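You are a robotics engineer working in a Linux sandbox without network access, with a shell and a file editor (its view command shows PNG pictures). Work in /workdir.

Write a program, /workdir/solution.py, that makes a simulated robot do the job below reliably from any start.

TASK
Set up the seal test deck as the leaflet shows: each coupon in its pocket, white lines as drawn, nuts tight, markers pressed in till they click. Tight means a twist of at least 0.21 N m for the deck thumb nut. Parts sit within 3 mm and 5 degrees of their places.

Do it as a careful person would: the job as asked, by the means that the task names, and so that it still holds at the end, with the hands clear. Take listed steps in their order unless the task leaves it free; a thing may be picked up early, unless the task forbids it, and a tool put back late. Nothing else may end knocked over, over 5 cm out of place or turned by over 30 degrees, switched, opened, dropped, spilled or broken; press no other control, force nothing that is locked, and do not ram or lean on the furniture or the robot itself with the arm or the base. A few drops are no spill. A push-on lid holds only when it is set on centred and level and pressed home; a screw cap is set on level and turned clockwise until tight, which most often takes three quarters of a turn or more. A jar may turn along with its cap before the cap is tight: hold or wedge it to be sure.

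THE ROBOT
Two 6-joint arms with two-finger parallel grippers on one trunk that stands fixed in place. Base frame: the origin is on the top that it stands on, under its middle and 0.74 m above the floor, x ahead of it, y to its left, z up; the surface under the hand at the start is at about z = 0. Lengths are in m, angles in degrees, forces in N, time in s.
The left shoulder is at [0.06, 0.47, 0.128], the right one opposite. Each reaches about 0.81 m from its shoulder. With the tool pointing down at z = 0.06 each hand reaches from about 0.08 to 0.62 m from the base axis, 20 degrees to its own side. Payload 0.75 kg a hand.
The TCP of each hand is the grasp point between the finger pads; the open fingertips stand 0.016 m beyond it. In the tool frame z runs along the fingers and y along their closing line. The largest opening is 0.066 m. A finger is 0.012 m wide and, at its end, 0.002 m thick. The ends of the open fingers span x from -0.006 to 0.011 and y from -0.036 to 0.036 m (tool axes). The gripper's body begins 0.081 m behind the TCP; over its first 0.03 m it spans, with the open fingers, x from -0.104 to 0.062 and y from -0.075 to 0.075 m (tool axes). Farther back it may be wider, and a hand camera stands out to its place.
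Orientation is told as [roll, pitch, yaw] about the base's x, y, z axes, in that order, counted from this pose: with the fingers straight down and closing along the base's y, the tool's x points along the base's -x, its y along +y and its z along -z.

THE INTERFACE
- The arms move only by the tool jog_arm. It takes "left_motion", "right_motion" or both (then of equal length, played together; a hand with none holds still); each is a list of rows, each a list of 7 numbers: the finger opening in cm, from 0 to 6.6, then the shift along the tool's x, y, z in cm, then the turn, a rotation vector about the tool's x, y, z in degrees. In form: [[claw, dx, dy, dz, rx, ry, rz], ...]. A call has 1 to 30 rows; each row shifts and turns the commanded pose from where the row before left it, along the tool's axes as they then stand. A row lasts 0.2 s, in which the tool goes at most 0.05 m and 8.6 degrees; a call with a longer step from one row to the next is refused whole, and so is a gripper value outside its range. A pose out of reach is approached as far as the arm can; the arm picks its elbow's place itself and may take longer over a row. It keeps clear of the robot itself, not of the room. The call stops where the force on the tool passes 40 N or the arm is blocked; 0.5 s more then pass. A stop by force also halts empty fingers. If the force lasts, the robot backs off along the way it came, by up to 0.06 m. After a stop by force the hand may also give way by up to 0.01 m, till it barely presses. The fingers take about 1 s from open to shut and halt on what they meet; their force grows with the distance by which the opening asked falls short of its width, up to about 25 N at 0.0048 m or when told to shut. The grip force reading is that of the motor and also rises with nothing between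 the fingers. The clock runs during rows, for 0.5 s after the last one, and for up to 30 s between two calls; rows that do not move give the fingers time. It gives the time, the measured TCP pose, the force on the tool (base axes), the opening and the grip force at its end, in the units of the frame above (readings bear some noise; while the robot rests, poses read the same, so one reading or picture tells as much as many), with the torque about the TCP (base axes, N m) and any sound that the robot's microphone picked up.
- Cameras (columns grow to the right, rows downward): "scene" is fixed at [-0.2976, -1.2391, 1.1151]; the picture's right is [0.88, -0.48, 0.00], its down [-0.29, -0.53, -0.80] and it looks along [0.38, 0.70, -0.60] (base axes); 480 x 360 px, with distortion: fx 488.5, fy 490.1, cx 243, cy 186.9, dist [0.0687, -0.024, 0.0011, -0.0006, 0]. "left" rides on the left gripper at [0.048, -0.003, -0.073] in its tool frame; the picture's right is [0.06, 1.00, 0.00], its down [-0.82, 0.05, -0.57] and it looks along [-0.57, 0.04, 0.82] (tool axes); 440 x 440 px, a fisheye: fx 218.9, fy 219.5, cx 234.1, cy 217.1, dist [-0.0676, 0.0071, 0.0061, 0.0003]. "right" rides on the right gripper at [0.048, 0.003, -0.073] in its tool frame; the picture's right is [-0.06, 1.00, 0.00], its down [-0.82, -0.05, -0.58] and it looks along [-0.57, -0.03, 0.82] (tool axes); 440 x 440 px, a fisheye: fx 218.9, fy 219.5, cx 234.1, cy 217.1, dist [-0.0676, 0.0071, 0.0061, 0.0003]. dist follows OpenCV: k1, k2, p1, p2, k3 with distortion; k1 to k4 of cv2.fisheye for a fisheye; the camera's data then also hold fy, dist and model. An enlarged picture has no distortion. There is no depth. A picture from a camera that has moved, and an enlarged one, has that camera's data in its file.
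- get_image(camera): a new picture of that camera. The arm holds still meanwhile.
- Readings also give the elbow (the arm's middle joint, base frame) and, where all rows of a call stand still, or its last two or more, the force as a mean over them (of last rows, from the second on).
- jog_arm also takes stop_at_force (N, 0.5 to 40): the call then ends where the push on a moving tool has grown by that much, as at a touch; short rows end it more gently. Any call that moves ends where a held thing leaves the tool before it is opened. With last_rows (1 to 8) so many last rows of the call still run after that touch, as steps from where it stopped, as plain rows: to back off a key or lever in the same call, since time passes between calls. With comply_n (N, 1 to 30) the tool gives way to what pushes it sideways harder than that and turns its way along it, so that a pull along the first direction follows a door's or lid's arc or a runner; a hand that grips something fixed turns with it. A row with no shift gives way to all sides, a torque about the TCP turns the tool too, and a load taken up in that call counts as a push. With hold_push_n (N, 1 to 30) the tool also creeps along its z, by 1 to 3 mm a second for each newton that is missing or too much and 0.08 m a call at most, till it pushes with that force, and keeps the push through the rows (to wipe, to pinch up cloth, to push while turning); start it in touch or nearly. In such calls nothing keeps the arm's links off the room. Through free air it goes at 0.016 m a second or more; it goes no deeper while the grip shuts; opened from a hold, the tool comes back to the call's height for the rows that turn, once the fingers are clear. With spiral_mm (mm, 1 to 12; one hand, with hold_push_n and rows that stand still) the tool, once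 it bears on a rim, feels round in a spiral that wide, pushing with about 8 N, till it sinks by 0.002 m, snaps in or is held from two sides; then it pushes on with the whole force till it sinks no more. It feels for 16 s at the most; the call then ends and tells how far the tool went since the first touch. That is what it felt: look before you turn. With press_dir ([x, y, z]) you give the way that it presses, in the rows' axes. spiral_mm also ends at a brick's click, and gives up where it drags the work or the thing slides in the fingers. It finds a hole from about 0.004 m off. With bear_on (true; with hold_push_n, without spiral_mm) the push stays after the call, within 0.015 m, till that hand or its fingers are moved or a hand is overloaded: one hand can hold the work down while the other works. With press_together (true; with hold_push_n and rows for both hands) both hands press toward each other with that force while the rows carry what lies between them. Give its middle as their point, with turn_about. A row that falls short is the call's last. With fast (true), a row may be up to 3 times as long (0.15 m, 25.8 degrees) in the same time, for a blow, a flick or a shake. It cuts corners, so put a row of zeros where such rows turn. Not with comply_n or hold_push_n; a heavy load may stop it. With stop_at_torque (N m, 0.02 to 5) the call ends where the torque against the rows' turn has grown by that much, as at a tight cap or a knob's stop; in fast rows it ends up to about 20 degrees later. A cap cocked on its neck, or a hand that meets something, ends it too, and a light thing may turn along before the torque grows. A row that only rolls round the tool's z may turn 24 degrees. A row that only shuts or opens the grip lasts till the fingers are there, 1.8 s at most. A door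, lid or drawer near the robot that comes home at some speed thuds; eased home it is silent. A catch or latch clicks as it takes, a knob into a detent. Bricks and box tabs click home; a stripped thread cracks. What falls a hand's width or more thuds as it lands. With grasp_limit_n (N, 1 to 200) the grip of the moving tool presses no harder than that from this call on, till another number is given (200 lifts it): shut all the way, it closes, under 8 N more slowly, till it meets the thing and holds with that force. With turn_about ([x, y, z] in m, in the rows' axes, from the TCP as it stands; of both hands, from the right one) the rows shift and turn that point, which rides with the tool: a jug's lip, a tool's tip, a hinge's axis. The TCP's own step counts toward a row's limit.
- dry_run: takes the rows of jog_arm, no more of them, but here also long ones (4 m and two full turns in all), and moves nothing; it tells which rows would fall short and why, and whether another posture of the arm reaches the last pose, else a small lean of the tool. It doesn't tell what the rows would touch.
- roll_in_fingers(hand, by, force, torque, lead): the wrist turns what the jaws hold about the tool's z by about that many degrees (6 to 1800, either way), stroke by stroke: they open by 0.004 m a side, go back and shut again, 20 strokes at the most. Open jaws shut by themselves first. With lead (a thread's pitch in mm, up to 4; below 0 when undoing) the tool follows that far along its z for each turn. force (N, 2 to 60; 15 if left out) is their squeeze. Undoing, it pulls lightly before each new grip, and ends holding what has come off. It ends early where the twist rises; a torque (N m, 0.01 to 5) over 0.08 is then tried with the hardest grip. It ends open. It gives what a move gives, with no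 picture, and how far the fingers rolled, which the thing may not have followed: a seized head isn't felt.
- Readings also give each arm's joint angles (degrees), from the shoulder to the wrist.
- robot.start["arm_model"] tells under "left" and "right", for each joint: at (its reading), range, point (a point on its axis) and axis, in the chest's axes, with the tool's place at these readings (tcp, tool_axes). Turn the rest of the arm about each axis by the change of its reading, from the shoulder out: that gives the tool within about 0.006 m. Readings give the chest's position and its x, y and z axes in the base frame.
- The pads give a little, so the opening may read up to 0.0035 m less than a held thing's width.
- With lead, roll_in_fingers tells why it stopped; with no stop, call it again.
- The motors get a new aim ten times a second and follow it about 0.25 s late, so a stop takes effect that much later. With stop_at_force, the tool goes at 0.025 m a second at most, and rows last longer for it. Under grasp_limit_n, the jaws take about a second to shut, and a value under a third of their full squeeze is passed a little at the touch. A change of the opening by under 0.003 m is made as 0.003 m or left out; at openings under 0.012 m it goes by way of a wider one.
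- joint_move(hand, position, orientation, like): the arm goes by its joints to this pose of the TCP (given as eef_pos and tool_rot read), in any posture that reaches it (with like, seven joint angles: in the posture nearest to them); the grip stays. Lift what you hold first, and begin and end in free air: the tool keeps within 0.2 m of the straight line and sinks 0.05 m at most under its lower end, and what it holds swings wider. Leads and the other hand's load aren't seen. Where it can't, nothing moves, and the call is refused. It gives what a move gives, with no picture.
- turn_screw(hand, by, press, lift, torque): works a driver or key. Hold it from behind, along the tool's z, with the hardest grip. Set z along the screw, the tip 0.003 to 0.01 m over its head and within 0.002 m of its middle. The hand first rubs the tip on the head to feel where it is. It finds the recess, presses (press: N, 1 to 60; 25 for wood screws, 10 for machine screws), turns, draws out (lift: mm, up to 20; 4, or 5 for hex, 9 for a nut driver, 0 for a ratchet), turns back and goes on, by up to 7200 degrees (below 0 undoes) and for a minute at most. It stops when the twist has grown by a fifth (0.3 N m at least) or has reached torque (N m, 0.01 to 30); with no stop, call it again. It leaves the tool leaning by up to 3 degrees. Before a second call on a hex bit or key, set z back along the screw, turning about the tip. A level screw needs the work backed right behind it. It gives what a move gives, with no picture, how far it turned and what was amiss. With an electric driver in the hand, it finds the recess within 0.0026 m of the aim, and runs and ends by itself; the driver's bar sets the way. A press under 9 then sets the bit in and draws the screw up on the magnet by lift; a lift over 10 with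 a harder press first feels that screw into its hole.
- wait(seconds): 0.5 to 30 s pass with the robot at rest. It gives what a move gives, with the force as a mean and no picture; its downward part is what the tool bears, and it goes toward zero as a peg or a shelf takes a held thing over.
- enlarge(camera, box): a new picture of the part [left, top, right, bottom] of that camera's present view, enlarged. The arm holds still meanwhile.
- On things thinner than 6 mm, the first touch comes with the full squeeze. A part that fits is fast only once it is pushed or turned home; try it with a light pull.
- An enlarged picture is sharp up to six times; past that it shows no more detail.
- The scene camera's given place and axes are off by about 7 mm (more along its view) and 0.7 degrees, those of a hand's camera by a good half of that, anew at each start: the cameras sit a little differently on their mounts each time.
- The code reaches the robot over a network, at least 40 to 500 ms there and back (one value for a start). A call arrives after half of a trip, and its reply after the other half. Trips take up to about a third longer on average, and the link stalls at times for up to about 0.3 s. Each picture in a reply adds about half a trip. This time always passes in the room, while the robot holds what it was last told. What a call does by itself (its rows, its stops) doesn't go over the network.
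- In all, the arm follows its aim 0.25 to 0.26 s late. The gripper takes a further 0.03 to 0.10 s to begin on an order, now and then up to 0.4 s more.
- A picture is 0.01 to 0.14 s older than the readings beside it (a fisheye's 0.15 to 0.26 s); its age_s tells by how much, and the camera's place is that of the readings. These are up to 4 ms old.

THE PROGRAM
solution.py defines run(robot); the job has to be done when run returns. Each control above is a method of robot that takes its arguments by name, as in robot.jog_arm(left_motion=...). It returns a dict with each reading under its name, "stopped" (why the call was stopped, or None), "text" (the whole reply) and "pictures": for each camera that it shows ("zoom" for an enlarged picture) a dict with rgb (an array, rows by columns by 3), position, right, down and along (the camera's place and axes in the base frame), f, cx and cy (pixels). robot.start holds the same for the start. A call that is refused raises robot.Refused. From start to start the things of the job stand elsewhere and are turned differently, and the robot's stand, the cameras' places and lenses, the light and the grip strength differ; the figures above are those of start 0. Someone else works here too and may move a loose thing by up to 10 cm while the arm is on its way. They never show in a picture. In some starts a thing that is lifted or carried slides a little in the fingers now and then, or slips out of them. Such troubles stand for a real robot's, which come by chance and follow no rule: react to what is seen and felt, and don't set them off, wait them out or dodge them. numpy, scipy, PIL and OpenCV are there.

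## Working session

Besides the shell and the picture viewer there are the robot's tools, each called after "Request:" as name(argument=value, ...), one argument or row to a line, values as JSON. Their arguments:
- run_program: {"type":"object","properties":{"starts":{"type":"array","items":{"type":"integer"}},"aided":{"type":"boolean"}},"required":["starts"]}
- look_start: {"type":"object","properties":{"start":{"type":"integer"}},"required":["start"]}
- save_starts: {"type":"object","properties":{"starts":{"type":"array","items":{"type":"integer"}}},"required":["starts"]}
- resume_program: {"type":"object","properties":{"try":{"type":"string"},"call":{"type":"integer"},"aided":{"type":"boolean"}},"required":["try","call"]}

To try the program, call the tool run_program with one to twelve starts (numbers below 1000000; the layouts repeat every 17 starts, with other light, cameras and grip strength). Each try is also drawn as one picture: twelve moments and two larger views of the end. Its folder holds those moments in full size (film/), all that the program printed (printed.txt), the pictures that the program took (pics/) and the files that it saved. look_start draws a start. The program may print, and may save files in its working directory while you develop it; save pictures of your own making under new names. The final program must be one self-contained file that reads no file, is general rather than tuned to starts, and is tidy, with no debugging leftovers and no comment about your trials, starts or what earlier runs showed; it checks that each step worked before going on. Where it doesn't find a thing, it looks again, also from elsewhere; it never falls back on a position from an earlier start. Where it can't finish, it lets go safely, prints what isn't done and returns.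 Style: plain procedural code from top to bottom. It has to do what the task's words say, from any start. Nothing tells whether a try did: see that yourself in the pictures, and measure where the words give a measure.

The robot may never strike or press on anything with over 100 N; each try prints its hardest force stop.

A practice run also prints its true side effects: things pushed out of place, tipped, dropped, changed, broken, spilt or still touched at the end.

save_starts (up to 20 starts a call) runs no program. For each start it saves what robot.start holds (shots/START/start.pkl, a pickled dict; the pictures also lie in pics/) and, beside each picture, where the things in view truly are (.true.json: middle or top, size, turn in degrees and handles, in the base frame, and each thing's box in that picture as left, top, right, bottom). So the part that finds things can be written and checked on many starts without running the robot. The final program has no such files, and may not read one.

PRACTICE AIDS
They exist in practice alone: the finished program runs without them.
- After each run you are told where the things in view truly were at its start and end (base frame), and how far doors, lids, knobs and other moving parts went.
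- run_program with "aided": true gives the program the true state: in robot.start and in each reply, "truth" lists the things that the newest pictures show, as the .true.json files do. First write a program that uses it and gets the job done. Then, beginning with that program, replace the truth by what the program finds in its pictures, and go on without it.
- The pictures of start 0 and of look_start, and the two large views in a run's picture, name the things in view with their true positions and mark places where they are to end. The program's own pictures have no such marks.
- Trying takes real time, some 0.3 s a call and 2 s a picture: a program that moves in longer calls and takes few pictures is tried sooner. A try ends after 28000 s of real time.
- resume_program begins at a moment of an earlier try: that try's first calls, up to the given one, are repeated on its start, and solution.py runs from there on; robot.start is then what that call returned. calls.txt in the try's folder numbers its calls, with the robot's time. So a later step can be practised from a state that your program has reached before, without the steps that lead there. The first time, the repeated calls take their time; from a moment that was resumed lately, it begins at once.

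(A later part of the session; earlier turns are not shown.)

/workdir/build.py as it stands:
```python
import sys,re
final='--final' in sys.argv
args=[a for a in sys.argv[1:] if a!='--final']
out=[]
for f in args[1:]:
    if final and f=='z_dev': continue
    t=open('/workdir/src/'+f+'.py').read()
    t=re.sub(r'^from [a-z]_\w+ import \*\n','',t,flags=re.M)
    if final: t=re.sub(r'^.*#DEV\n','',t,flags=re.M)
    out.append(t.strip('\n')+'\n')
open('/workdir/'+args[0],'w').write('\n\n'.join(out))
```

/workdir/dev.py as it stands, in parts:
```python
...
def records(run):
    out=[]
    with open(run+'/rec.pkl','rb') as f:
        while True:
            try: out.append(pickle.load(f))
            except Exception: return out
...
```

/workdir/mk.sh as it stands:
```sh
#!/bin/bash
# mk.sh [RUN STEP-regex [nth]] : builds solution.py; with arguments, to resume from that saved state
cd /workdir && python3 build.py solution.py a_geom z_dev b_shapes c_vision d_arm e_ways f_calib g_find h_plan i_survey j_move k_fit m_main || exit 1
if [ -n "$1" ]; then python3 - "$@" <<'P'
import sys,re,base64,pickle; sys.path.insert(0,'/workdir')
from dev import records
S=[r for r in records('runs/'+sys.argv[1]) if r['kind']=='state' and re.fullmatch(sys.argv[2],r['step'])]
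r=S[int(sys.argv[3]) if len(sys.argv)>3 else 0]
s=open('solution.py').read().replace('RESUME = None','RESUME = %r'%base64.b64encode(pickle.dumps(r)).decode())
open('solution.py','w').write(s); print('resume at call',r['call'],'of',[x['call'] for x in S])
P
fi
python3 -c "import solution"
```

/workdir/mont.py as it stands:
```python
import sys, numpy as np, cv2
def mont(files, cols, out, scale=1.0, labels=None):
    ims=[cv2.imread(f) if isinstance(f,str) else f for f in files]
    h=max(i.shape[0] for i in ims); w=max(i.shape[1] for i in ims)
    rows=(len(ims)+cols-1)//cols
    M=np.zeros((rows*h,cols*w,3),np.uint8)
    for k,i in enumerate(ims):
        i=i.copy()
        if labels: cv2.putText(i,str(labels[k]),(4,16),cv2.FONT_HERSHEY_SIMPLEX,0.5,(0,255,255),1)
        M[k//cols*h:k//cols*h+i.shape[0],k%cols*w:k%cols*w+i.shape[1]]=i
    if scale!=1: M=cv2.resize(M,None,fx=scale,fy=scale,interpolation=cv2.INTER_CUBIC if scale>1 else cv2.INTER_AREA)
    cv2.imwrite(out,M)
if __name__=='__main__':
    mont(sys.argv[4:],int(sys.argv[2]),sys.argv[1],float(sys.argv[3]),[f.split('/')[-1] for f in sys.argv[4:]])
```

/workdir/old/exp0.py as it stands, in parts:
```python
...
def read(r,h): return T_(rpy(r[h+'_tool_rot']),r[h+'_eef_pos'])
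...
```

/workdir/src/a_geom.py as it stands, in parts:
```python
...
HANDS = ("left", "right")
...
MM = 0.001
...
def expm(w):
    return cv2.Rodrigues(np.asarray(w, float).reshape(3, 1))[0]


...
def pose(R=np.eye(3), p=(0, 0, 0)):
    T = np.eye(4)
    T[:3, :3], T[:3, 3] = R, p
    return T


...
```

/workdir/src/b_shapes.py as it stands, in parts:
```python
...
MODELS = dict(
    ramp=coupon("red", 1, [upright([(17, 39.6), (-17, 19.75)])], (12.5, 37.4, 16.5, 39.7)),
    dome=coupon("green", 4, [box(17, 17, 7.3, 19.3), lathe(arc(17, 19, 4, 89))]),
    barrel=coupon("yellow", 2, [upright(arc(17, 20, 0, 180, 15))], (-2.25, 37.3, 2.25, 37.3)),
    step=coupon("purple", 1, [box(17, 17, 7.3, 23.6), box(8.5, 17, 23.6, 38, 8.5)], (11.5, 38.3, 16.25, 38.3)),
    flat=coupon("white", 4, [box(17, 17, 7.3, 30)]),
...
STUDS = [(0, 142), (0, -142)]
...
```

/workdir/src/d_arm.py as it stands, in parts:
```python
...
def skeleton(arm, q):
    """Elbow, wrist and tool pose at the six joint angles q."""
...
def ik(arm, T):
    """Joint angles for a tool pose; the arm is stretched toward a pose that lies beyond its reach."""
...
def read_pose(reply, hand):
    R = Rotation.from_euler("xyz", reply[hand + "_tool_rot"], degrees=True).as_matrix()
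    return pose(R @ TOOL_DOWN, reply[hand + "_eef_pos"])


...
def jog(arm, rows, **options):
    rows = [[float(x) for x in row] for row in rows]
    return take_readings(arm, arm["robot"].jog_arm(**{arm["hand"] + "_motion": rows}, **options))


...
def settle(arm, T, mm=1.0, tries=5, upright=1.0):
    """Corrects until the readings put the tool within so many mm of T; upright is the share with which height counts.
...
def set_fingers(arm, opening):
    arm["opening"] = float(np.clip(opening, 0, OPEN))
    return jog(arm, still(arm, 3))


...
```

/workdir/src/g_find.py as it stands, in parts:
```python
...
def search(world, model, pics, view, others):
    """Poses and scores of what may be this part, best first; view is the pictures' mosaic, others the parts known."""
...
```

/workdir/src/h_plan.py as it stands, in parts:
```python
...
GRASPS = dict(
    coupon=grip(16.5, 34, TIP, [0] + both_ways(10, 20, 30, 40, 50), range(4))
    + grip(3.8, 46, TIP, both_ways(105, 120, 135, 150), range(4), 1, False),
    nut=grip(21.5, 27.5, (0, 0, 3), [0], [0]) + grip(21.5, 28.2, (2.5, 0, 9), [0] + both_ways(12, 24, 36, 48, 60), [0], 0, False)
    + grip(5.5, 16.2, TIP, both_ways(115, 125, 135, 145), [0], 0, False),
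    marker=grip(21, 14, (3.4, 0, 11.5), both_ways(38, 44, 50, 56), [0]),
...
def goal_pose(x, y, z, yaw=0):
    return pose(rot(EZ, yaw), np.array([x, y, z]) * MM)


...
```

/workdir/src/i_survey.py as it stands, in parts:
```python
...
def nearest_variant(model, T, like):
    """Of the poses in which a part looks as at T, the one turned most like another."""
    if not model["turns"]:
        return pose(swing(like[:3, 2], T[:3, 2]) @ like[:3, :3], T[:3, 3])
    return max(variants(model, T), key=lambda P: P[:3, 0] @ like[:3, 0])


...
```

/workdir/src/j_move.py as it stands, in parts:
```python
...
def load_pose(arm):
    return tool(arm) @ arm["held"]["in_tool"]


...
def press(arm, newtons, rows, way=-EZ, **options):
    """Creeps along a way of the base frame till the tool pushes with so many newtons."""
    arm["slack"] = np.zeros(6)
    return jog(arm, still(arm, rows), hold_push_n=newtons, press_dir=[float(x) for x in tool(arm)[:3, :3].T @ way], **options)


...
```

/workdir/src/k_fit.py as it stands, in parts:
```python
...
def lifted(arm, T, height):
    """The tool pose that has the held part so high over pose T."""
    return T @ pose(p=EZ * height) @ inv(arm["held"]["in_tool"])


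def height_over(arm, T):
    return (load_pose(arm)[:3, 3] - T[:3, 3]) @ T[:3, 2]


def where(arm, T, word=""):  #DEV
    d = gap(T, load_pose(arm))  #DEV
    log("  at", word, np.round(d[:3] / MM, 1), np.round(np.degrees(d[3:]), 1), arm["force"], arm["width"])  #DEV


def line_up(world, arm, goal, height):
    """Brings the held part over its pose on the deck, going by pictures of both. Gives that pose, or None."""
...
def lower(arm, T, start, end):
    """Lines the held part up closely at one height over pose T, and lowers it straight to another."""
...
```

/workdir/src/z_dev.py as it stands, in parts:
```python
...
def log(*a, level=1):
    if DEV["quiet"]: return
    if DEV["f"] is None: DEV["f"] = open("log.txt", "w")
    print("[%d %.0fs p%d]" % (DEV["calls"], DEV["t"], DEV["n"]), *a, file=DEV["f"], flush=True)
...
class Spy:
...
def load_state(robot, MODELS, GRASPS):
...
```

View /workdir/v/a.png

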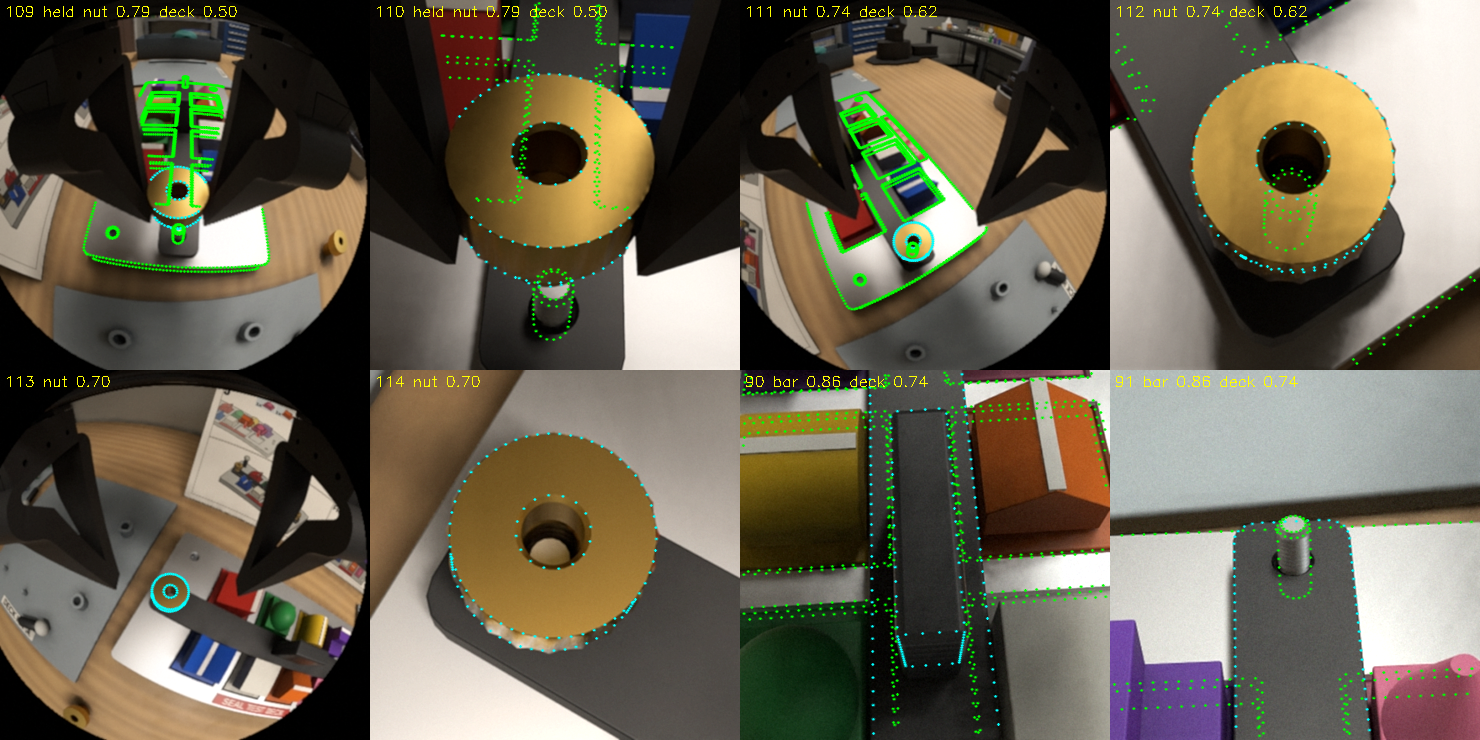

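```bash
cd /workdir && cat > src/x_try.py <<'E'
def truth(arm, names=("deck thumb nut", "deck plate")):
    r = arm["robot"].get_image(camera=arm["hand"])
    return [(t["name"][5:9], t["centre"], t["yaw"]) for t in r.get("truth", []) if t["name"] in names and t["centre"][2] > 0.02]


def run(robot):
    robot = Spy(robot)
    world, arms = load_state(robot, MODELS, GRASPS)
    arm = [a for a in arms.values() if a["held"] is not None][0]
    goal = goal_pose(*STUDS[0], 28)
    T = line_up(world, arm, goal, 0.028)
    if lower(arm, T, 0.0145, 0.006) > 0.0105:
        press(arm, 6, 8, spiral_mm=3)
    where(arm, T, "start")
    log(truth(arm), arm["q"])
    h = height_over(arm, T)
    def roll(deg, step, **o):
        n = int(np.ceil(abs(deg) / step))
        r = jog(arm, [[100 * arm["opening"], 0, 0, 0, 0, 0, deg / n]] * n, **o)
        return r
    for k in range(12):
        q6 = arm["q"][5]
        r = roll(140 - q6, 24, stop_at_torque=0.1)
        turned = arm["q"][5] - q6
        h -= 0.00125 * turned / 360
        where(arm, T, "rolled %.0f h %.1f" % (turned, h / MM))
        log(r[arm["hand"] + "_moment"], r["stopped"], truth(arm))
        stop = r["stopped"]
        set_fingers(arm, 0.038)
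        roll(-140 - arm["q"][5], 24)
        arm["slack"] = np.zeros(6) if stop else arm["slack"]
        settle(arm, lifted(arm, nearest_variant(arm["held"]["model"], T, load_pose(arm)), max(h, 0) + 0.0005), 1.5, 3)
        set_fingers(arm, 0)
        if stop and h < 0.003:
            break
    for tq in (0.15, 0.22, 0.3, 0.4, 0.5, 0.7):
        q6 = arm["q"][5]
        r = roll(60, 3, stop_at_torque=tq)
        where(arm, T, "tight %.2f %.0f" % (tq, arm["q"][5] - q6))
        log(r[arm["hand"] + "_moment"], r["stopped"], truth(arm))
        if arm["q"][5] > 100:
            break
    set_fingers(arm, 0.038)
    log(truth(arm))
E
sed -i 's/k_fit m_main || exit 1/k_fit m_main $X || exit 1/' mk.sh; X=x_try ./mk.sh 013_start36 "nut held"
```

```text
resume at call 369 of [369, 413, 431, 455]
```

Request:
resume_program(
  try="013_start36",
  call=369,
  aided=true,
)

```text
start 36: the program ran to its end; ended at 851 s after 78 calls; force stops 0; side effects: none; picture: runs/014_start36/film.png
truly, at the start (base frame, m): deck plate middle [0.375, -0.013, 0.021], turned -94.0 degrees; ramp coupon middle [0.489, 0.375, 0.028], turned 64.0 degrees; dome coupon middle [0.38, -0.334, 0.026], turned -90.0 degrees; barrel coupon middle [0.36, 0.289, 0.027], turned -90.0 degrees; step coupon middle [0.449, -0.336, 0.027], turned 19.0 degrees; groove coupon middle [0.205, -0.236, 0.018], turned -170.0 degrees; flat coupon middle [0.343, 0.4, 0.023], turned 164.0 degrees; ridge coupon middle [0.299, -0.273, 0.027], turned -43.0 degrees; cone coupon middle [0.528, 0.268, 0.023], turned -101.0 degrees; clamp bar middle [0.37, -0.409, 0.043], turned 0.0 degrees; deck thumb nut middle [0.207, 0.157, 0.014], turned -123.0 degrees; tracking marker middle [0.266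, 0.259, 0.016], turned 43.0 degrees; deck thumb nut middle [0.139, 0.184, 0.014], turned -23.0 degrees; tracking marker middle [0.414, 0.445, 0.008], turned 112.0 degrees; deck leaflet middle [0.622, -0.028, 0.133], turned -88.0 degrees; coupon board middle [0.37, 0.299, 0.011], turned -90.0 degrees
truly, at the end (base frame, m): deck plate middle [0.381, -0.016, 0.021], turned -97.0 degrees; ramp coupon middle [0.424, 0.066, 0.032], turned -97.0 degrees; dome coupon middle [0.418, 0.009, 0.03], turned -96.0 degrees; barrel coupon middle [0.411, -0.049, 0.031], turned -97.0 degrees; step coupon middle [0.405, -0.106, 0.031], turned -7.0 degrees; groove coupon middle [0.357, 0.074, 0.03], turned 83.0 degrees; flat coupon middle [0.351, 0.016, 0.027], turned 84.0 degrees; ridge coupon middle [0.344, -0.041, 0.031], turned -7.0 degrees; cone coupon middle [0.338, -0.098, 0.031], turned 173.0 degrees; clamp bar middle [0.381, -0.015, 0.047], turned -97.0 degrees; deck thumb nut middle [0.207, 0.157, 0.014], turned -123.0 degrees; tracking marker middle [0.266, 0.259, 0.016], turned 43.0 degrees; deck thumb nut middle [0.397, 0.125, 0.043], turned 173.0 degrees; tracking marker middle [0.414, 0.445, 0.008], turned 112.0 degrees; coupon board middle [0.37, 0.299, 0.011], turned -90.0 degrees; teal t-shirt middle [0.353, -0.587, 0.036], its own corners (two of the hem, then the upper outer ends) [[0.357, -0.667, 0.005], [0.349, -0.594, 0.005], [0.451, -0.538, 0.005], [0.276, -0.642, 0.005]], the middle of its top edge [0.376, -0.503, 0.009], 20% lying open
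```

```bash
cd /workdir && W=220 ./lg 014 | grep -v "> jog"
```

```text
[369 0s p0] line up nut -0.3
[372 704s p2] hold 0.78 [ 0.2 0.1 -0. ] [0.1 0.1 0. ] w 0.0277 [(0.74), (0.74), (0.74), (0.4), (0.36), (0.74), (0.74)]
[372 704s p2] deck 0.51 [-0.4 -0. 0.5] [-0.1 0.1 -0. ]
[377 712s p2] at over [ 0.3 -0.2 13.5] [-0.1 0.1 -0.1] [ 1. -1.2 -1.6] 0.0277
[378 714s p2] at down [ 0.2 -1.3 7.7] [-0.2 -0.3 0.2] [-1.2 -0.3 1.6] 0.0277
[378 714s p2] at start [ 0.2 -1.3 7.7] [-0.2 -0.3 0.2] [-1.2 -0.3 1.6] 0.0277
[379 714s p3] [('plat', [0.376, -0.013, 0.021], -94.0), ('thum', [0.386, 0.128, 0.051], -161.0)] [-45.79320854 27.02419831 83.75275689 -1.14644836 68.90135486
 46.92085665]
[380 717s p3] at rolled 92 h 7.4 [-0. -1.3 7.4] [ 0. -0.8 -92. ] [-0.1 1.1 1.9] 0.0277
[381 717s p4] [0.0, 0.03, 0.1] None [('plat', [0.376, -0.013, 0.021], -94.0), ('thum', [0.386, 0.128, 0.051], 107.0)]
[386 730s p4] at rolled 278 h 6.4 [-1.5 -1.1 6.1] [ -0.2 0.2 -91.5] [-2. -0.2 0.3] 0.0277
[387 730s p5] [0.1, 0.03, 0.08] None [('plat', [0.376, -0.013, 0.021], -94.0), ('thum', [0.386, 0.128, 0.05], -172.0)]
[391 742s p5] at rolled 278 h 5.5 [ 0.9 -1.4 5.6] [ -0. -0.2 -91.7] [ 0.7 -0.6 0.7] 0.0277
[392 742s p6] [0.13, 0.0, 0.06] None [('plat', [0.376, -0.013, 0.021], -94.0), ('thum', [0.386, 0.128, 0.049], -88.0)]
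[396 754s p6] at rolled 278 h 4.5 [ 0. -1. 5.3] [ -0.1 0. -91.5] [-0.2 -0.7 -0.2] 0.0279
[397 754s p7] [0.05, -0.05, 0.07] None [('plat', [0.376, -0.013, 0.021], -94.0), ('thum', [0.386, 0.128, 0.048], -5.0)]
[401 765s p7] at rolled 279 h 3.5 [-0.3 -0.9 4.9] [ -0.1 0. -92. ] [-0.6 -0.2 -0.2] 0.0278
[402 765s p8] [0.06, 0.03, 0.09] None [('plat', [0.376, -0.013, 0.021], -94.0), ('thum', [0.386, 0.128, 0.047], 75.0)]
[406 776s p8] at rolled 279 h 2.6 [-0.7 -1. 4.3] [ -0.1 0.1 -91.7] [-2.2 0.2 0. ] 0.0276
[407 776s p9] [-0.01, -0.02, 0.08] None [('plat', [0.376, -0.013, 0.021], -94.0), ('thum', [0.386, 0.128, 0.046], 157.0)]
[413 790s p9] at rolled 279 h 1.6 [-1.9 -0.6 2.1] [ -0.1 0. -92. ] [ 2.3 -2.3 1.3] 0.0276
[414 790s p10] [-0.09, 0.01, 0.1] None [('plat', [0.375, -0.013, 0.021], -94.0), ('thum', [0.386, 0.129, 0.045], -122.0)]
[421 806s p10] at rolled 278 h 0.6 [-1.2 -0.8 3.7] [ -0.5 0.1 -92. ] [-2.9 1.7 0.3] 0.0276
[422 806s p11] [0.13, 0.02, 0.11] None [('plat', [0.375, -0.013, 0.021], -94.0), ('thum', [0.386, 0.129, 0.044], -39.0)]
[429 819s p11] at rolled 154 h 0.1 [-0.4 -0.8 1. ] [ 0.3 0.3 32.7] [-1.5 1.7 1. ] 0.0277
[430 819s p12] [-0.06, 0.06, -0.08] stopped in row 9 (left hand): the torque grew by the amount asked; the commanded pose is now the measured one [('plat', [0.375, -0.013, 0.021], -94.0), ('thum', [0.386, 0.129, 0.044], 
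[434 828s p12] at tight 0.15 9 [-0.5 -1.2 0.8] [ 0.2 0.6 178.9] [-0.3 -0.8 1.3] 0.0277
[435 828s p13] [0.0, 0.1, -0.21] stopped in row 4 (left hand): the torque grew by the amount asked; the commanded pose is now the measured one [('plat', [0.375, -0.013, 0.021], -94.0), ('thum', [0.386, 0.129, 0.044], -17
[436 830s p13] at tight 0.22 6 [-0.6 -1.2 0.8] [ 0.4 0.8 173.2] [ 0.8 -1.2 0.5] 0.0277
[437 830s p14] [0.02, 0.17, -0.12] stopped in row 3 (left hand): the torque grew by the amount asked; the commanded pose is now the measured one [('plat', [0.375, -0.013, 0.021], -94.0), ('thum', [0.386, 0.129, 0.043], -
[438 832s p14] at tight 0.30 5 [-0.6 -1. 0.8] [ 0.5 0.9 168.3] [-0.1 0.2 0.9] 0.0277
[439 832s p15] [0.04, 0.0, -0.17] stopped in row 3 (left hand): the torque grew by the amount asked; the commanded pose is now the measured one [('plat', [0.375, -0.013, 0.021], -94.0), ('thum', [0.386, 0.129, 0.043], 18
[440 839s p15] at tight 0.40 58 [-9.4 -3. 0.8] [ 1.9 1.2 109.4] [-9. 4.6 4.7] 0.0251
[441 839s p16] [0.09, -0.02, 0.19] None [('plat', [0.375, -0.013, 0.021], -94.0), ('thum', [0.386, 0.129, 0.043], 178.0)]
[442 845s p16] at tight 0.50 60 [-4.6 10.2 0.6] [ 2.5 1.1 49.8] [-11.9 13.9 9.4] 0.0112
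[443 845s p17] [-0.15, -0.05, 0.15] None [('plat', [0.381, -0.016, 0.021], -96.0), ('thum', [0.396, 0.125, 0.043], 173.0)]
[444 848s p17] at tight 0.70 22 [ 1.2 16.6 1. ] [ 2.6 1. 28.6] [-0.1 -0.4 0.3] 0.0
[445 848s p18] [-0.04, -0.01, -0.02] stopped in row 8 (left hand): the held thing left the tool; the commanded pose is now the measured one [('plat', [0.381, -0.016, 0.021], -97.0), ('thum', [0.397, 0.125, 0.043], 173.0)
[447 851s p19] [('plat', [0.381, -0.016, 0.021], -97.0), ('thum', [0.397, 0.125, 0.043], 173.0)]
```

```bash
cd /workdir && W=400 ./lg 014 429 441 "thum" | sed 's/stopped in.*one//' ; python3 - <<'E'
import sys; sys.path.insert(0,'/workdir')
from dev import *
for r in records('runs/014_start36'):
    if r['kind']=='call' and r['call']>=429 and r['call']<=442 and r['name']=='jog_arm':
        p=r['reply']; print(r['call'],p['left_tool_rot'],p['left_moment'],p['left_gripper_width'],p['left_gripper_force'],p['left_joint angles'][-1], r['args'].get('stop_at_torque'))
    if r['kind']=='truth': T=[t for t in r['truth'] if 'nut' in t['name']]
print(T)
E
```

```text
[430 819s p12] [-0.06, 0.06, -0.08]  [('plat', [0.375, -0.013, 0.021], -94.0), ('thum', [0.386, 0.129, 0.044], -163.0)]
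[435 828s p13] [0.0, 0.1, -0.21]  [('plat', [0.375, -0.013, 0.021], -94.0), ('thum', [0.386, 0.129, 0.044], -172.0)]
[437 830s p14] [0.02, 0.17, -0.12]  [('plat', [0.375, -0.013, 0.021], -94.0), ('thum', [0.386, 0.129, 0.043], -177.0)]
[439 832s p15] [0.04, 0.0, -0.17]  [('plat', [0.375, -0.013, 0.021], -94.0), ('thum', [0.386, 0.129, 0.043], 180.0)]
[441 839s p16] [0.09, -0.02, 0.19] None [('plat', [0.375, -0.013, 0.021], -94.0), ('thum', [0.386, 0.129, 0.043], 178.0)]
429 [-1.2, 0.1, -59.8] [-0.06, 0.06, -0.08] 0.0277 27.9 -14.5 0.1
431 [-1.2, 0.0, -58.1] [0.06, 0.05, -0.04] 0.0376 0.0 -12.8 None
432 [1.1, 0.6, 94.5] [0.02, -0.01, -0.02] 0.0376 0.1 139.7 None
433 [1.0, 0.7, 95.1] [-0.04, -0.02, -0.05] 0.0277 27.5 140.3 None
434 [0.9, 0.7, 86.4] [0.0, 0.1, -0.21] 0.0277 27.9 131.7 0.15
436 [0.9, 1.0, 80.7] [0.02, 0.17, -0.12] 0.0277 28.5 125.9 0.22
438 [0.9, 1.1, 75.8] [0.04, 0.0, -0.17] 0.0277 28.1 120.8 0.3
440 [0.3, 2.5, 16.9] [0.09, -0.02, 0.19] 0.0251 28.0 62.4 0.4
442 [-1.1, 2.6, -42.7] [-0.15, -0.05, 0.15] 0.0112 27.6 2.1 0.5
[{'name': 'deck thumb nut', 'centre': [0.207, 0.157, 0.014], 'size': [0.029, 0.029, 0.027], 'yaw': -123.0, 'tilt': 0, 'foot_top_z': [0.0, 0.027]}, {'name': 'deck thumb nut', 'centre': [0.397, 0.125, 0.043], 'size': [0.029, 0.029, 0.027], 'yaw': 173.0, 'tilt': 0, 'foot_top_z': [0.03, 0.057]}]
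```

```bash
cd /workdir && cat > /tmp/a.py <<'E'
import sys; sys.path.insert(0,'/workdir')
from dev import *
from d_arm import *
rows=[]
for run in ['runs/013_start36','runs/013_start37','runs/011_start34','runs/011_start35']:
    last={}
    for r in records(run):
        if r['kind']!='call' or r['name']=='dry_run': continue
        p=r['reply']
        for h in HANDS:
            arm=dict(shoulder=np.array([0.06,0.47*(1 if h=='left' else -1),0.128]))
            T=read_pose(p,h); M=r['args'].get(h+'_motion')
            if M is not None and h in last and len(r['args'])==1 and not p['stopped'] and r['call']>70:
                C=last[h].copy()
                for m in M: C=C@pose(expm(np.radians(m[4:])),np.array(m[1:4])/100)
                q0=ik(arm,last[h]); dq=ik(arm,C)-q0; got=ik(arm,T)-q0
                d=C[:3,3]-last[h][:3,3]
                rows.append((run[-2:],h,r['call'],q0,dq,got,d,T[:3,3]-last[h][:3,3],np.array(p[h+'_wrist_force']),np.linalg.norm(skeleton(arm,q0)[1]-arm['shoulder'])))
            last[h]=T
pickle.dump(rows,open('/tmp/rows.pkl','wb'))
for lo,hi in ((0.2,0.45),(0.45,0.53),(0.53,0.7)):
  S=[x for x in rows if -0.035<x[7][2]<-0.009 and np.linalg.norm(x[7][:2])<0.006 and x[8][2]<4 and lo<x[9]<hi]
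  print(lo,len(S)); 
  print(' cmd',np.mean([x[4] for x in S],0),'\n got',np.mean([x[5] for x in S],0),'\n sd ',np.std([x[5]-x[4] for x in S],0))
E
python3 /tmp/a.py; python3 - <<'E'
import re,numpy as np
for run in ('013_start36','013_start37'):
    L=open('/workdir/runs/%s/log.txt'%run).read().split('\n'); out={'left':[],'right':[]}; hand=None
    for i,l in enumerate(L):
        m=re.search(r'=== +\w+ (left|right)',l)
        if m: hand=m.group(1)
        if 'settle' in l and '] deck' in L[i-1]:
            v=np.array(re.findall(r'-?\d+\.\d*',l.split('settle')[1]),float); s=1 if hand=='left' else -1
            out[hand].append([v[0]*0.55-s*v[1]*0.83,v[0]*0.83+s*v[1]*0.55,v[2]])
    for h in out: print(run,h,np.round(np.mean(out[h],0),1),np.round(np.std(out[h],0),1),len(out[h]))
E
```

```text
0.2 60
 cmd [-0.0978  3.3411  2.5048 -0.0069 -5.4905  0.2095] 
 got [-0.0786  3.2612  2.2659 -0.0411 -5.3938  0.2254] 
 sd  [0.3486 0.3221 0.3221 0.2408 0.2409 0.4369]
0.45 32
 cmd [-0.1084  1.9662  1.8431  0.2941 -3.1985 -0.1497] 
 got [-0.1004  1.5877  1.6767  0.3301 -3.1947 -0.2018] 
 sd  [0.2566 0.571  0.5504 0.1728 0.3422 0.2818]
0.53 45
 cmd [-0.125   0.5573  2.8333  0.336  -3.1794 -0.3655] 
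 got [-0.0515  0.6673  2.3535  0.1139 -2.9813 -0.0202] 
 sd  [0.4009 0.9212 1.11   1.3699 0.8191 1.5693]
013_start36 left [-1.2 -0.7 -0.9] [1.2 1.9 3.4] 6
013_start36 right [ 0.5 -0.7  0.9] [1.4 1.4 3. ] 6
013_start37 left [-0.8 -2.  -1.6] [1.4 1.5 3.7] 7
013_start37 right [-0.1 -0.5  1. ] [0.8 1.1 2.8] 6
```

```bash
cd /workdir && ls && wc -l src/*.py && cat mk.sh && cat src/a_geom.py src/z_dev.py src/b_shapes.py
```

```text
an1.py
an2.py
an3.py
an4.py
an5.py
an6.py
an7.py
an8.py
build.py
col.pkl
col.py
col2.py
cov.py
data.pkl
data.py
dev.py
dry.pkl
dryS.pkl
ed.py
found.pkl
fur.pkl
lg
mk.sh
mont.py
old
pics
plot.py
ref.pkl
ref.py
runs
shots
showlog.py
solution.py
src
start0
sv.py
t1.py
t2.py
t3.py
t4.pkl
t4.py
v
v1.py
v2.py
v3.py
v4.py
v5.py
v6.py
   81 src/a_geom.py
  136 src/b_shapes.py
  178 src/c_vision.py
  172 src/d_arm.py
   88 src/e_ways.py
  156 src/f_calib.py
  220 src/g_find.py
  127 src/h_plan.py
  113 src/i_survey.py
  125 src/j_move.py
  116 src/k_fit.py
   60 src/m_main.py
   55 src/x_collect.py
   23 src/x_sysid.py
   44 src/x_try.py
   56 src/z_dev.py
 1750 total
#!/bin/bash
# mk.sh [RUN STEP-regex [nth]] : builds solution.py; with arguments, to resume from that saved state
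cd /workdir && python3 build.py solution.py a_geom z_dev b_shapes c_vision d_arm e_ways f_calib g_find h_plan i_survey j_move k_fit m_main $X || exit 1
if [ -n "$1" ]; then python3 - "$@" <<'P'
import sys,re,base64,pickle; sys.path.insert(0,'/workdir')
from dev import records
S=[r for r in records('runs/'+sys.argv[1]) if r['kind']=='state' and re.fullmatch(sys.argv[2],r['step'])]
r=S[int(sys.argv[3]) if len(sys.argv)>3 else 0]
s=open('solution.py').read().replace('RESUME = None','RESUME = %r'%base64.b64encode(pickle.dumps(r)).decode())
open('solution.py','w').write(s); print('resume at call',r['call'],'of',[x['call'] for x in S])
P
fi
python3 -c "import solution"
import cv2
import numpy as np
from scipy.spatial import ConvexHull
from scipy.spatial.transform import Rotation

HANDS = ("left", "right")
EX, EY, EZ = np.eye(3)
TOOL_DOWN = np.diag([-1.0, 1.0, -1.0])
MM = 0.001


# ---------------------------------------------------------------- poses

def unit(v):
    v = np.asarray(v, float)
    return v / np.maximum(np.linalg.norm(v, axis=-1, keepdims=True), 1e-12)


def expm(w):
    return cv2.Rodrigues(np.asarray(w, float).reshape(3, 1))[0]


def logm(R):
    return cv2.Rodrigues(np.ascontiguousarray(R))[0].ravel()


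def rot(axis, degrees):
    return expm(np.multiply(axis, np.radians(degrees) / np.linalg.norm(axis)))


def pose(R=np.eye(3), p=(0, 0, 0)):
    T = np.eye(4)
    T[:3, :3], T[:3, 3] = R, p
    return T


def inv(T):
    return pose(T[:3, :3].T, -T[:3, :3].T @ T[:3, 3])


def apply(T, points):
    return np.asarray(points) @ T[:3, :3].T + T[:3, 3]


def shifted(T, d):
    return pose(T[:3, :3], T[:3, 3] + d)


def nudged(T, d):
    """T shifted by d[:3] and turned about its own origin by the rotation vector d[3:]."""
    return pose(expm(d[3:]) @ T[:3, :3], T[:3, 3] + d[:3])


def gap(A, B):
    """The nudge that takes A to B."""
    return np.r_[B[:3, 3] - A[:3, 3], logm(B[:3, :3] @ A[:3, :3].T)]


def angle(a, b):
    return np.degrees(np.arccos(np.clip(unit(a) @ unit(b), -1, 1)))


def swing(a, b):
    """The smallest rotation that takes direction a to direction b."""
    axis = np.cross(a, b)
    if np.linalg.norm(axis) < 1e-9:
        axis = np.cross(a, [0.3, 0.5, 0.8])
    return rot(axis, angle(a, b))


def heading(v):
    return np.degrees(np.arctan2(v[1], v[0]))


def wrap(degrees, period=360):
    return (degrees + period / 2) % period - period / 2


def tool_axes(yaw, lean=0.0):
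    """Fingers down with the camera looking toward yaw; a positive lean points them that way too."""
    return rot(EZ, yaw) @ rot(EY, -lean) @ TOOL_DOWN
from a_geom import *
import pickle, time
DEV = dict(n=0, calls=0, t=0.0, rec=[], f=None, t0=time.time(), quiet=False)
def log(*a, level=1):
    if DEV["quiet"]: return
    if DEV["f"] is None: DEV["f"] = open("log.txt", "w")
    print("[%d %.0fs p%d]" % (DEV["calls"], DEV["t"], DEV["n"]), *a, file=DEV["f"], flush=True)
def remarks(reply):
    return [l for l in reply["text"].split("\n") if not l.startswith(("t:", "left_", "right_", "chest", "left joints", "right joints", "stops so far"))]
def keep(kind, **k):
    if DEV["quiet"]: return
    with open("rec.pkl", "ab") as f: pickle.dump(dict(kind=kind, n=DEV["n"], call=DEV["calls"], **k), f)
def tag(pic, arm):
    keep("pic", id=pic["id"], hand=arm["hand"], T=pic["T"], q=pic["q"], tool=tool(arm), width=arm["width"], f=pic["f"], c=pic["c"], k=pic["k"])
def seen(name, T, pics, score):
    keep("seen", name=name, T=T, ids=[p["id"] for p in pics], score=score)
class Spy:
    def __init__(self, robot):
        self.r, self.start, self.Refused = robot, robot.start, robot.Refused
    def __getattr__(self, name):
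        def call(**k):
            reply = getattr(self.r, name)(**k)
            DEV["calls"] += 1
            DEV["t"] = reply.get("t", DEV["t"])
            for p in (reply.get("pictures") or {}).values():
                DEV["n"] += 1
                p["id"] = DEV["n"]
            if name not in ("get_image", "enlarge"):
                keep("call", name=name, args=k, reply={a: b for a, b in reply.items() if a != "pictures"})
                if name != "dry_run" and remarks(reply): log("   >", name, remarks(reply))
            elif reply.get("truth"): keep("truth", truth=reply["truth"])
            return reply
        return call
RESUME = None
def save_state(world, arms, step):
    parts = [dict({k: v for k, v in p.items() if k != "model"}, pics=[]) for p in world["parts"]]
    A = {h: {k: v for k, v in a.items() if k != "robot"} for h, a in arms.items()}
    for a in A.values():
        if a["held"] is not None:
            a["held"] = dict(a["held"], model=None, part=[k for k, p in enumerate(world["parts"]) if p is a["held"]["part"]][0])
    keep("state", world=dict(world, parts=parts), arms=A, step=step)
def load_state(robot, MODELS, GRASPS):
    import base64
    r = pickle.loads(base64.b64decode(RESUME))
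    world, arms = r["world"], r["arms"]
    DEV["calls"] = r["call"]
    for p in world["parts"]:
        p["model"] = MODELS[p["name"]]
        p.setdefault("pics", [])
        if len(p["doubts"]) != 2 * len(GRASPS[p["model"]["kind"]]): p["doubts"] = np.zeros(2 * len(GRASPS[p["model"]["kind"]]))
    for a in arms.values():
        a["robot"] = robot
        if a["held"] is not None:
            a["held"]["part"] = world["parts"][a["held"]["part"]]
            a["held"]["model"] = a["held"]["part"]["model"]
    return world, arms
from z_dev import *
# ---------------------------------------------------------------- shapes (mm)

def prism(outline, z0, z1):
    return np.array([(x, y, z) for x, y in outline for z in (z0, z1)], float)


def rect(hx, hy, z, x=0, y=0):
    return [(x - hx, y - hy, z), (x + hx, y - hy, z), (x + hx, y + hy, z), (x - hx, y + hy, z)]


def box(hx, hy, z0, z1, x=0, y=0):
    return np.array(rect(hx, hy, z0, x, y) + rect(hx, hy, z1, x, y), float)


def extrude(profile, half):
    return np.array([(x, y, z) for x, z in profile for y in (-half, half)], float)


def lathe(profile, x=0, y=0, n=28):
    a = np.arange(n) * 2 * np.pi / n
    return np.vstack([np.c_[x + r * np.cos(a), y + r * np.sin(a), np.full(n, z)] for r, z in profile])


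def arc(r, z, first, last, n=9):
    return [(r * np.cos(a), z + r * np.sin(a)) for a in np.radians(np.linspace(first, last, n))]


def rounded(hx, hy, r):
    return [(sx * (hx - r) + x, sy * (hy - r) + y)
            for k, (sx, sy) in enumerate([(1, 1), (-1, 1), (-1, -1), (1, -1)]) for x, y in arc(r, 0, 90 * k, 90 * k + 90, 5)]


def strokes(a, b, n1, n2, sharp, spacing):
    """Samples of one edge: place, direction, the normals of its two faces, whether it is a crease, weight."""
    length = np.linalg.norm(b - a)
    n = max(1, int(round(length / spacing)))
    places = a + (np.arange(n)[:, None] + 0.5) / n * (b - a)
    return np.c_[places * MM, np.tile(np.r_[unit(b - a), n1, n2, sharp, length / n / spacing], (n, 1))]


def shape(solids, drawings=(), spacing=2.0, **more):
    """A model made of convex solids (lists of corners) and of closed lines drawn on them (corners, normal)."""
    edges, planes = [], []
    for corners in solids:
        hull = ConvexHull(corners)
        planes.append(np.unique(np.round(hull.equations, 6), axis=0) * [1, 1, 1, MM])
        for i, j in zip(*np.nonzero(hull.neighbors > np.arange(len(hull.neighbors))[:, None])):
            n1, n2 = hull.equations[i, :3], hull.equations[hull.neighbors[i, j], :3]
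            if n1 @ n2 < 0.99999:
                edges.append(strokes(*corners[np.delete(hull.simplices[i], j)], n1, n2, n1 @ n2 < 0.88, spacing))
    for corners, normal in drawings:
        corners = np.array(corners, float)
        edges += [strokes(a, b, normal, normal, True, spacing) for a, b in zip(corners, np.roll(corners, 1, 0))]
    return dict(edges=np.vstack(edges), planes=planes, solids=[s * MM for s in solids], **more)


def resting_normals(corners, middle, turns):
    """The directions that point down when a thing lies on a face of its hull, one for each way of lying."""
    eq = ConvexHull(corners).equations
    heights = -(eq[:, :3] @ middle + eq[:, 3])
    feet = middle + eq[:, :3] * heights[:, None]
    found = []
    for k in np.argsort(heights):
        like = [rot(EZ, turn) @ eq[k, :3] for turn in np.arange(0, 360, 360 / (turns or 24))]
        if (eq[:, :3] @ feet[k] + eq[:, 3]).max() < 0.01 and all(angle(a, b) > 30 for a in like for b in found):
            found.append(eq[k, :3])
    return found


def part(kind, colour, turns, height, solids, drawings=(), spacing=2.0, white=()):
    """A loose part. It looks alike in so many turns about its z (0: in all); height is that of its centre of mass."""
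    corners = np.vstack(solids)
    return shape(solids, drawings, spacing, kind=kind, colour=colour, turns=turns, middle=EZ * height * MM,
                 hull=corners[ConvexHull(corners).vertices] * MM, white=np.reshape(white, (-1, 3)) * MM,
                 lines=[np.array(corners) * MM for corners, _ in drawings if kind == "coupon"] + [s * MM for s in solids[2:] if kind == "marker"],
                 rests=resting_normals(corners, EZ * height, turns))


def coupon(colour, turns, body, line=None):
    """A coupon; line gives x and z of both sides of its white line."""
    solids = [box(23, 23, 0.3, 7.3)] + body
    if line is None:
        return part("coupon", colour, turns, 13, solids)
    x0, z0, x1, z1 = line
    outline = [(x0, -17, z0), (x1, -17, z1), (x1, 17, z1), (x0, 17, z0)]
    return part("coupon", colour, turns, 14, solids, [(outline, unit([z0 - z1, 0, x1 - x0]))],
                white=[((x0 + x1) / 2, y, (z0 + z1) / 2) for y in range(-14, 15, 4)])


def upright(profile):
    return extrude([(-17, 7.3), (17, 7.3)] + profile, 17)


def ring(r, z, normal, x=0, y=0):
    return lathe([(r, z)], x, y, 16), normal


MODELS = dict(
    ramp=coupon("red", 1, [upright([(17, 39.6), (-17, 19.75)])], (12.5, 37.4, 16.5, 39.7)),
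    dome=coupon("green", 4, [box(17, 17, 7.3, 19.3), lathe(arc(17, 19, 4, 89))]),
    barrel=coupon("yellow", 2, [upright(arc(17, 20, 0, 180, 15))], (-2.25, 37.3, 2.25, 37.3)),
    step=coupon("purple", 1, [box(17, 17, 7.3, 23.6), box(8.5, 17, 23.6, 38, 8.5)], (11.5, 38.3, 16.25, 38.3)),
    flat=coupon("white", 4, [box(17, 17, 7.3, 30)]),
    groove=coupon("blue", 2, [extrude([(0, 7.3), (x, 7.3), (x, 36), (0, 22)], 17) for x in (17, -17)],
                  (-2.2, 24.3, 2.2, 24.3)),
    ridge=coupon("orange", 2, [upright([(17, 24), (0, 38), (-17, 24)])], (-2.2, 38.4, 2.2, 38.4)),
    cone=coupon("pink", 4, [box(17, 17, 7.3, 19.5), lathe([(17, 19.5), (3, 38)])]),
    nut=part("nut", "brass", 0, 18, [lathe([(8.1, 0), (8.1, 16)]), lathe([(14.1, 16), (14.1, 27)])],
             [ring(4.3, 26.2, EZ), ring(5.2, 27, EZ), ring(4.3, 0.8, -EZ), ring(5.2, 0, -EZ)], 1.5),
    marker=part("marker", "black", 0, 30, [lathe([(7, 7), (7, 35), (3.3, 42)]), lathe([(3, 0), (4, 1.5), (4, 7)], n=20),
                                           lathe(arc(9.5, 48.5, -89, 89, 15))], (), 1.5, box(3, 3, 46, 52)),
    bar=part("bar", "black", 2, 11, [prism(rounded(157, 15, 6), 0, 10), box(25, 6.7, 10, 52)], (), 3.0))
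for edge in MODELS["bar"]["edges"]:
    edge[13] *= 0.3 if abs(edge[3]) > 0.99 and edge[2] < 0.0125 else 2

DECK_FEET, DECK_TOP, POCKET_FLOOR = 2, 18, 10
POCKETS = [(x, y) for x in (34, -34) for y in (87, 29, -29, -87)]
STUDS = [(0, 142), (0, -142)]
MARKER_HOLES = [(54, 142), (-54, -142)]
LABEL_X = -69
DECK = shape([prism(rounded(78, 165, 6.5), -DECK_FEET, 17.7)] + [lathe([(4, 18), (4, 38), (3, 39)], x, y, 16) for x, y in STUDS],
             [(rect(6, 55, 18.3, LABEL_X), EZ)]
             + [(rect(h, h, z, x, y), EZ) for x, y in POCKETS for h, z in ((24.6, DECK_TOP), (23.4, 16.8), (23.4, POCKET_FLOOR))]
             + [ring(r, z, EZ, x, y) for x, y in MARKER_HOLES for r, z in ((5.5, DECK_TOP), (4.5, 17))], 3.0, kind="deck")

FURNITURE = dict(
    left_board=shape([box(130, 120, 0, 8)] + [lathe([(10, 8), (10, 22)], x, -84.5, 12) for x in (61, -39.5)]
                     + [lathe([(4, 8), (4, 17)], -80, y, 8) for y in (1, 72)], (), 6),
    right_board=shape([box(130, 120, 0, 8), box(90, 9, 8, 16, 0, -85)], (), 6),
    hose_board=shape([box(153, 107, 0, 8), box(134, 86, 8, 21, 7, -8)], (), 6),
    tote=shape([np.array(rect(146, 103.5, 0) + rect(150, 107.5, 90))], [(rect(146, 103.5, 90), EZ)], 6),
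    leaflet=shape([np.array(rect(96.5, 210, 0) + rect(1, 210, 265))], (), 6))

# A finger in the tool frame, section by section: z, least and greatest x, inner and outer face from half the opening.
FINGER = np.array([[16, -1.5, 8.4, 0, 1.4], [-35.15, -19.4, 18.9, 4.84, 23.1], [-46, -30, 30, 5, 32], [-68, -22, 22, 0, 34]])
```

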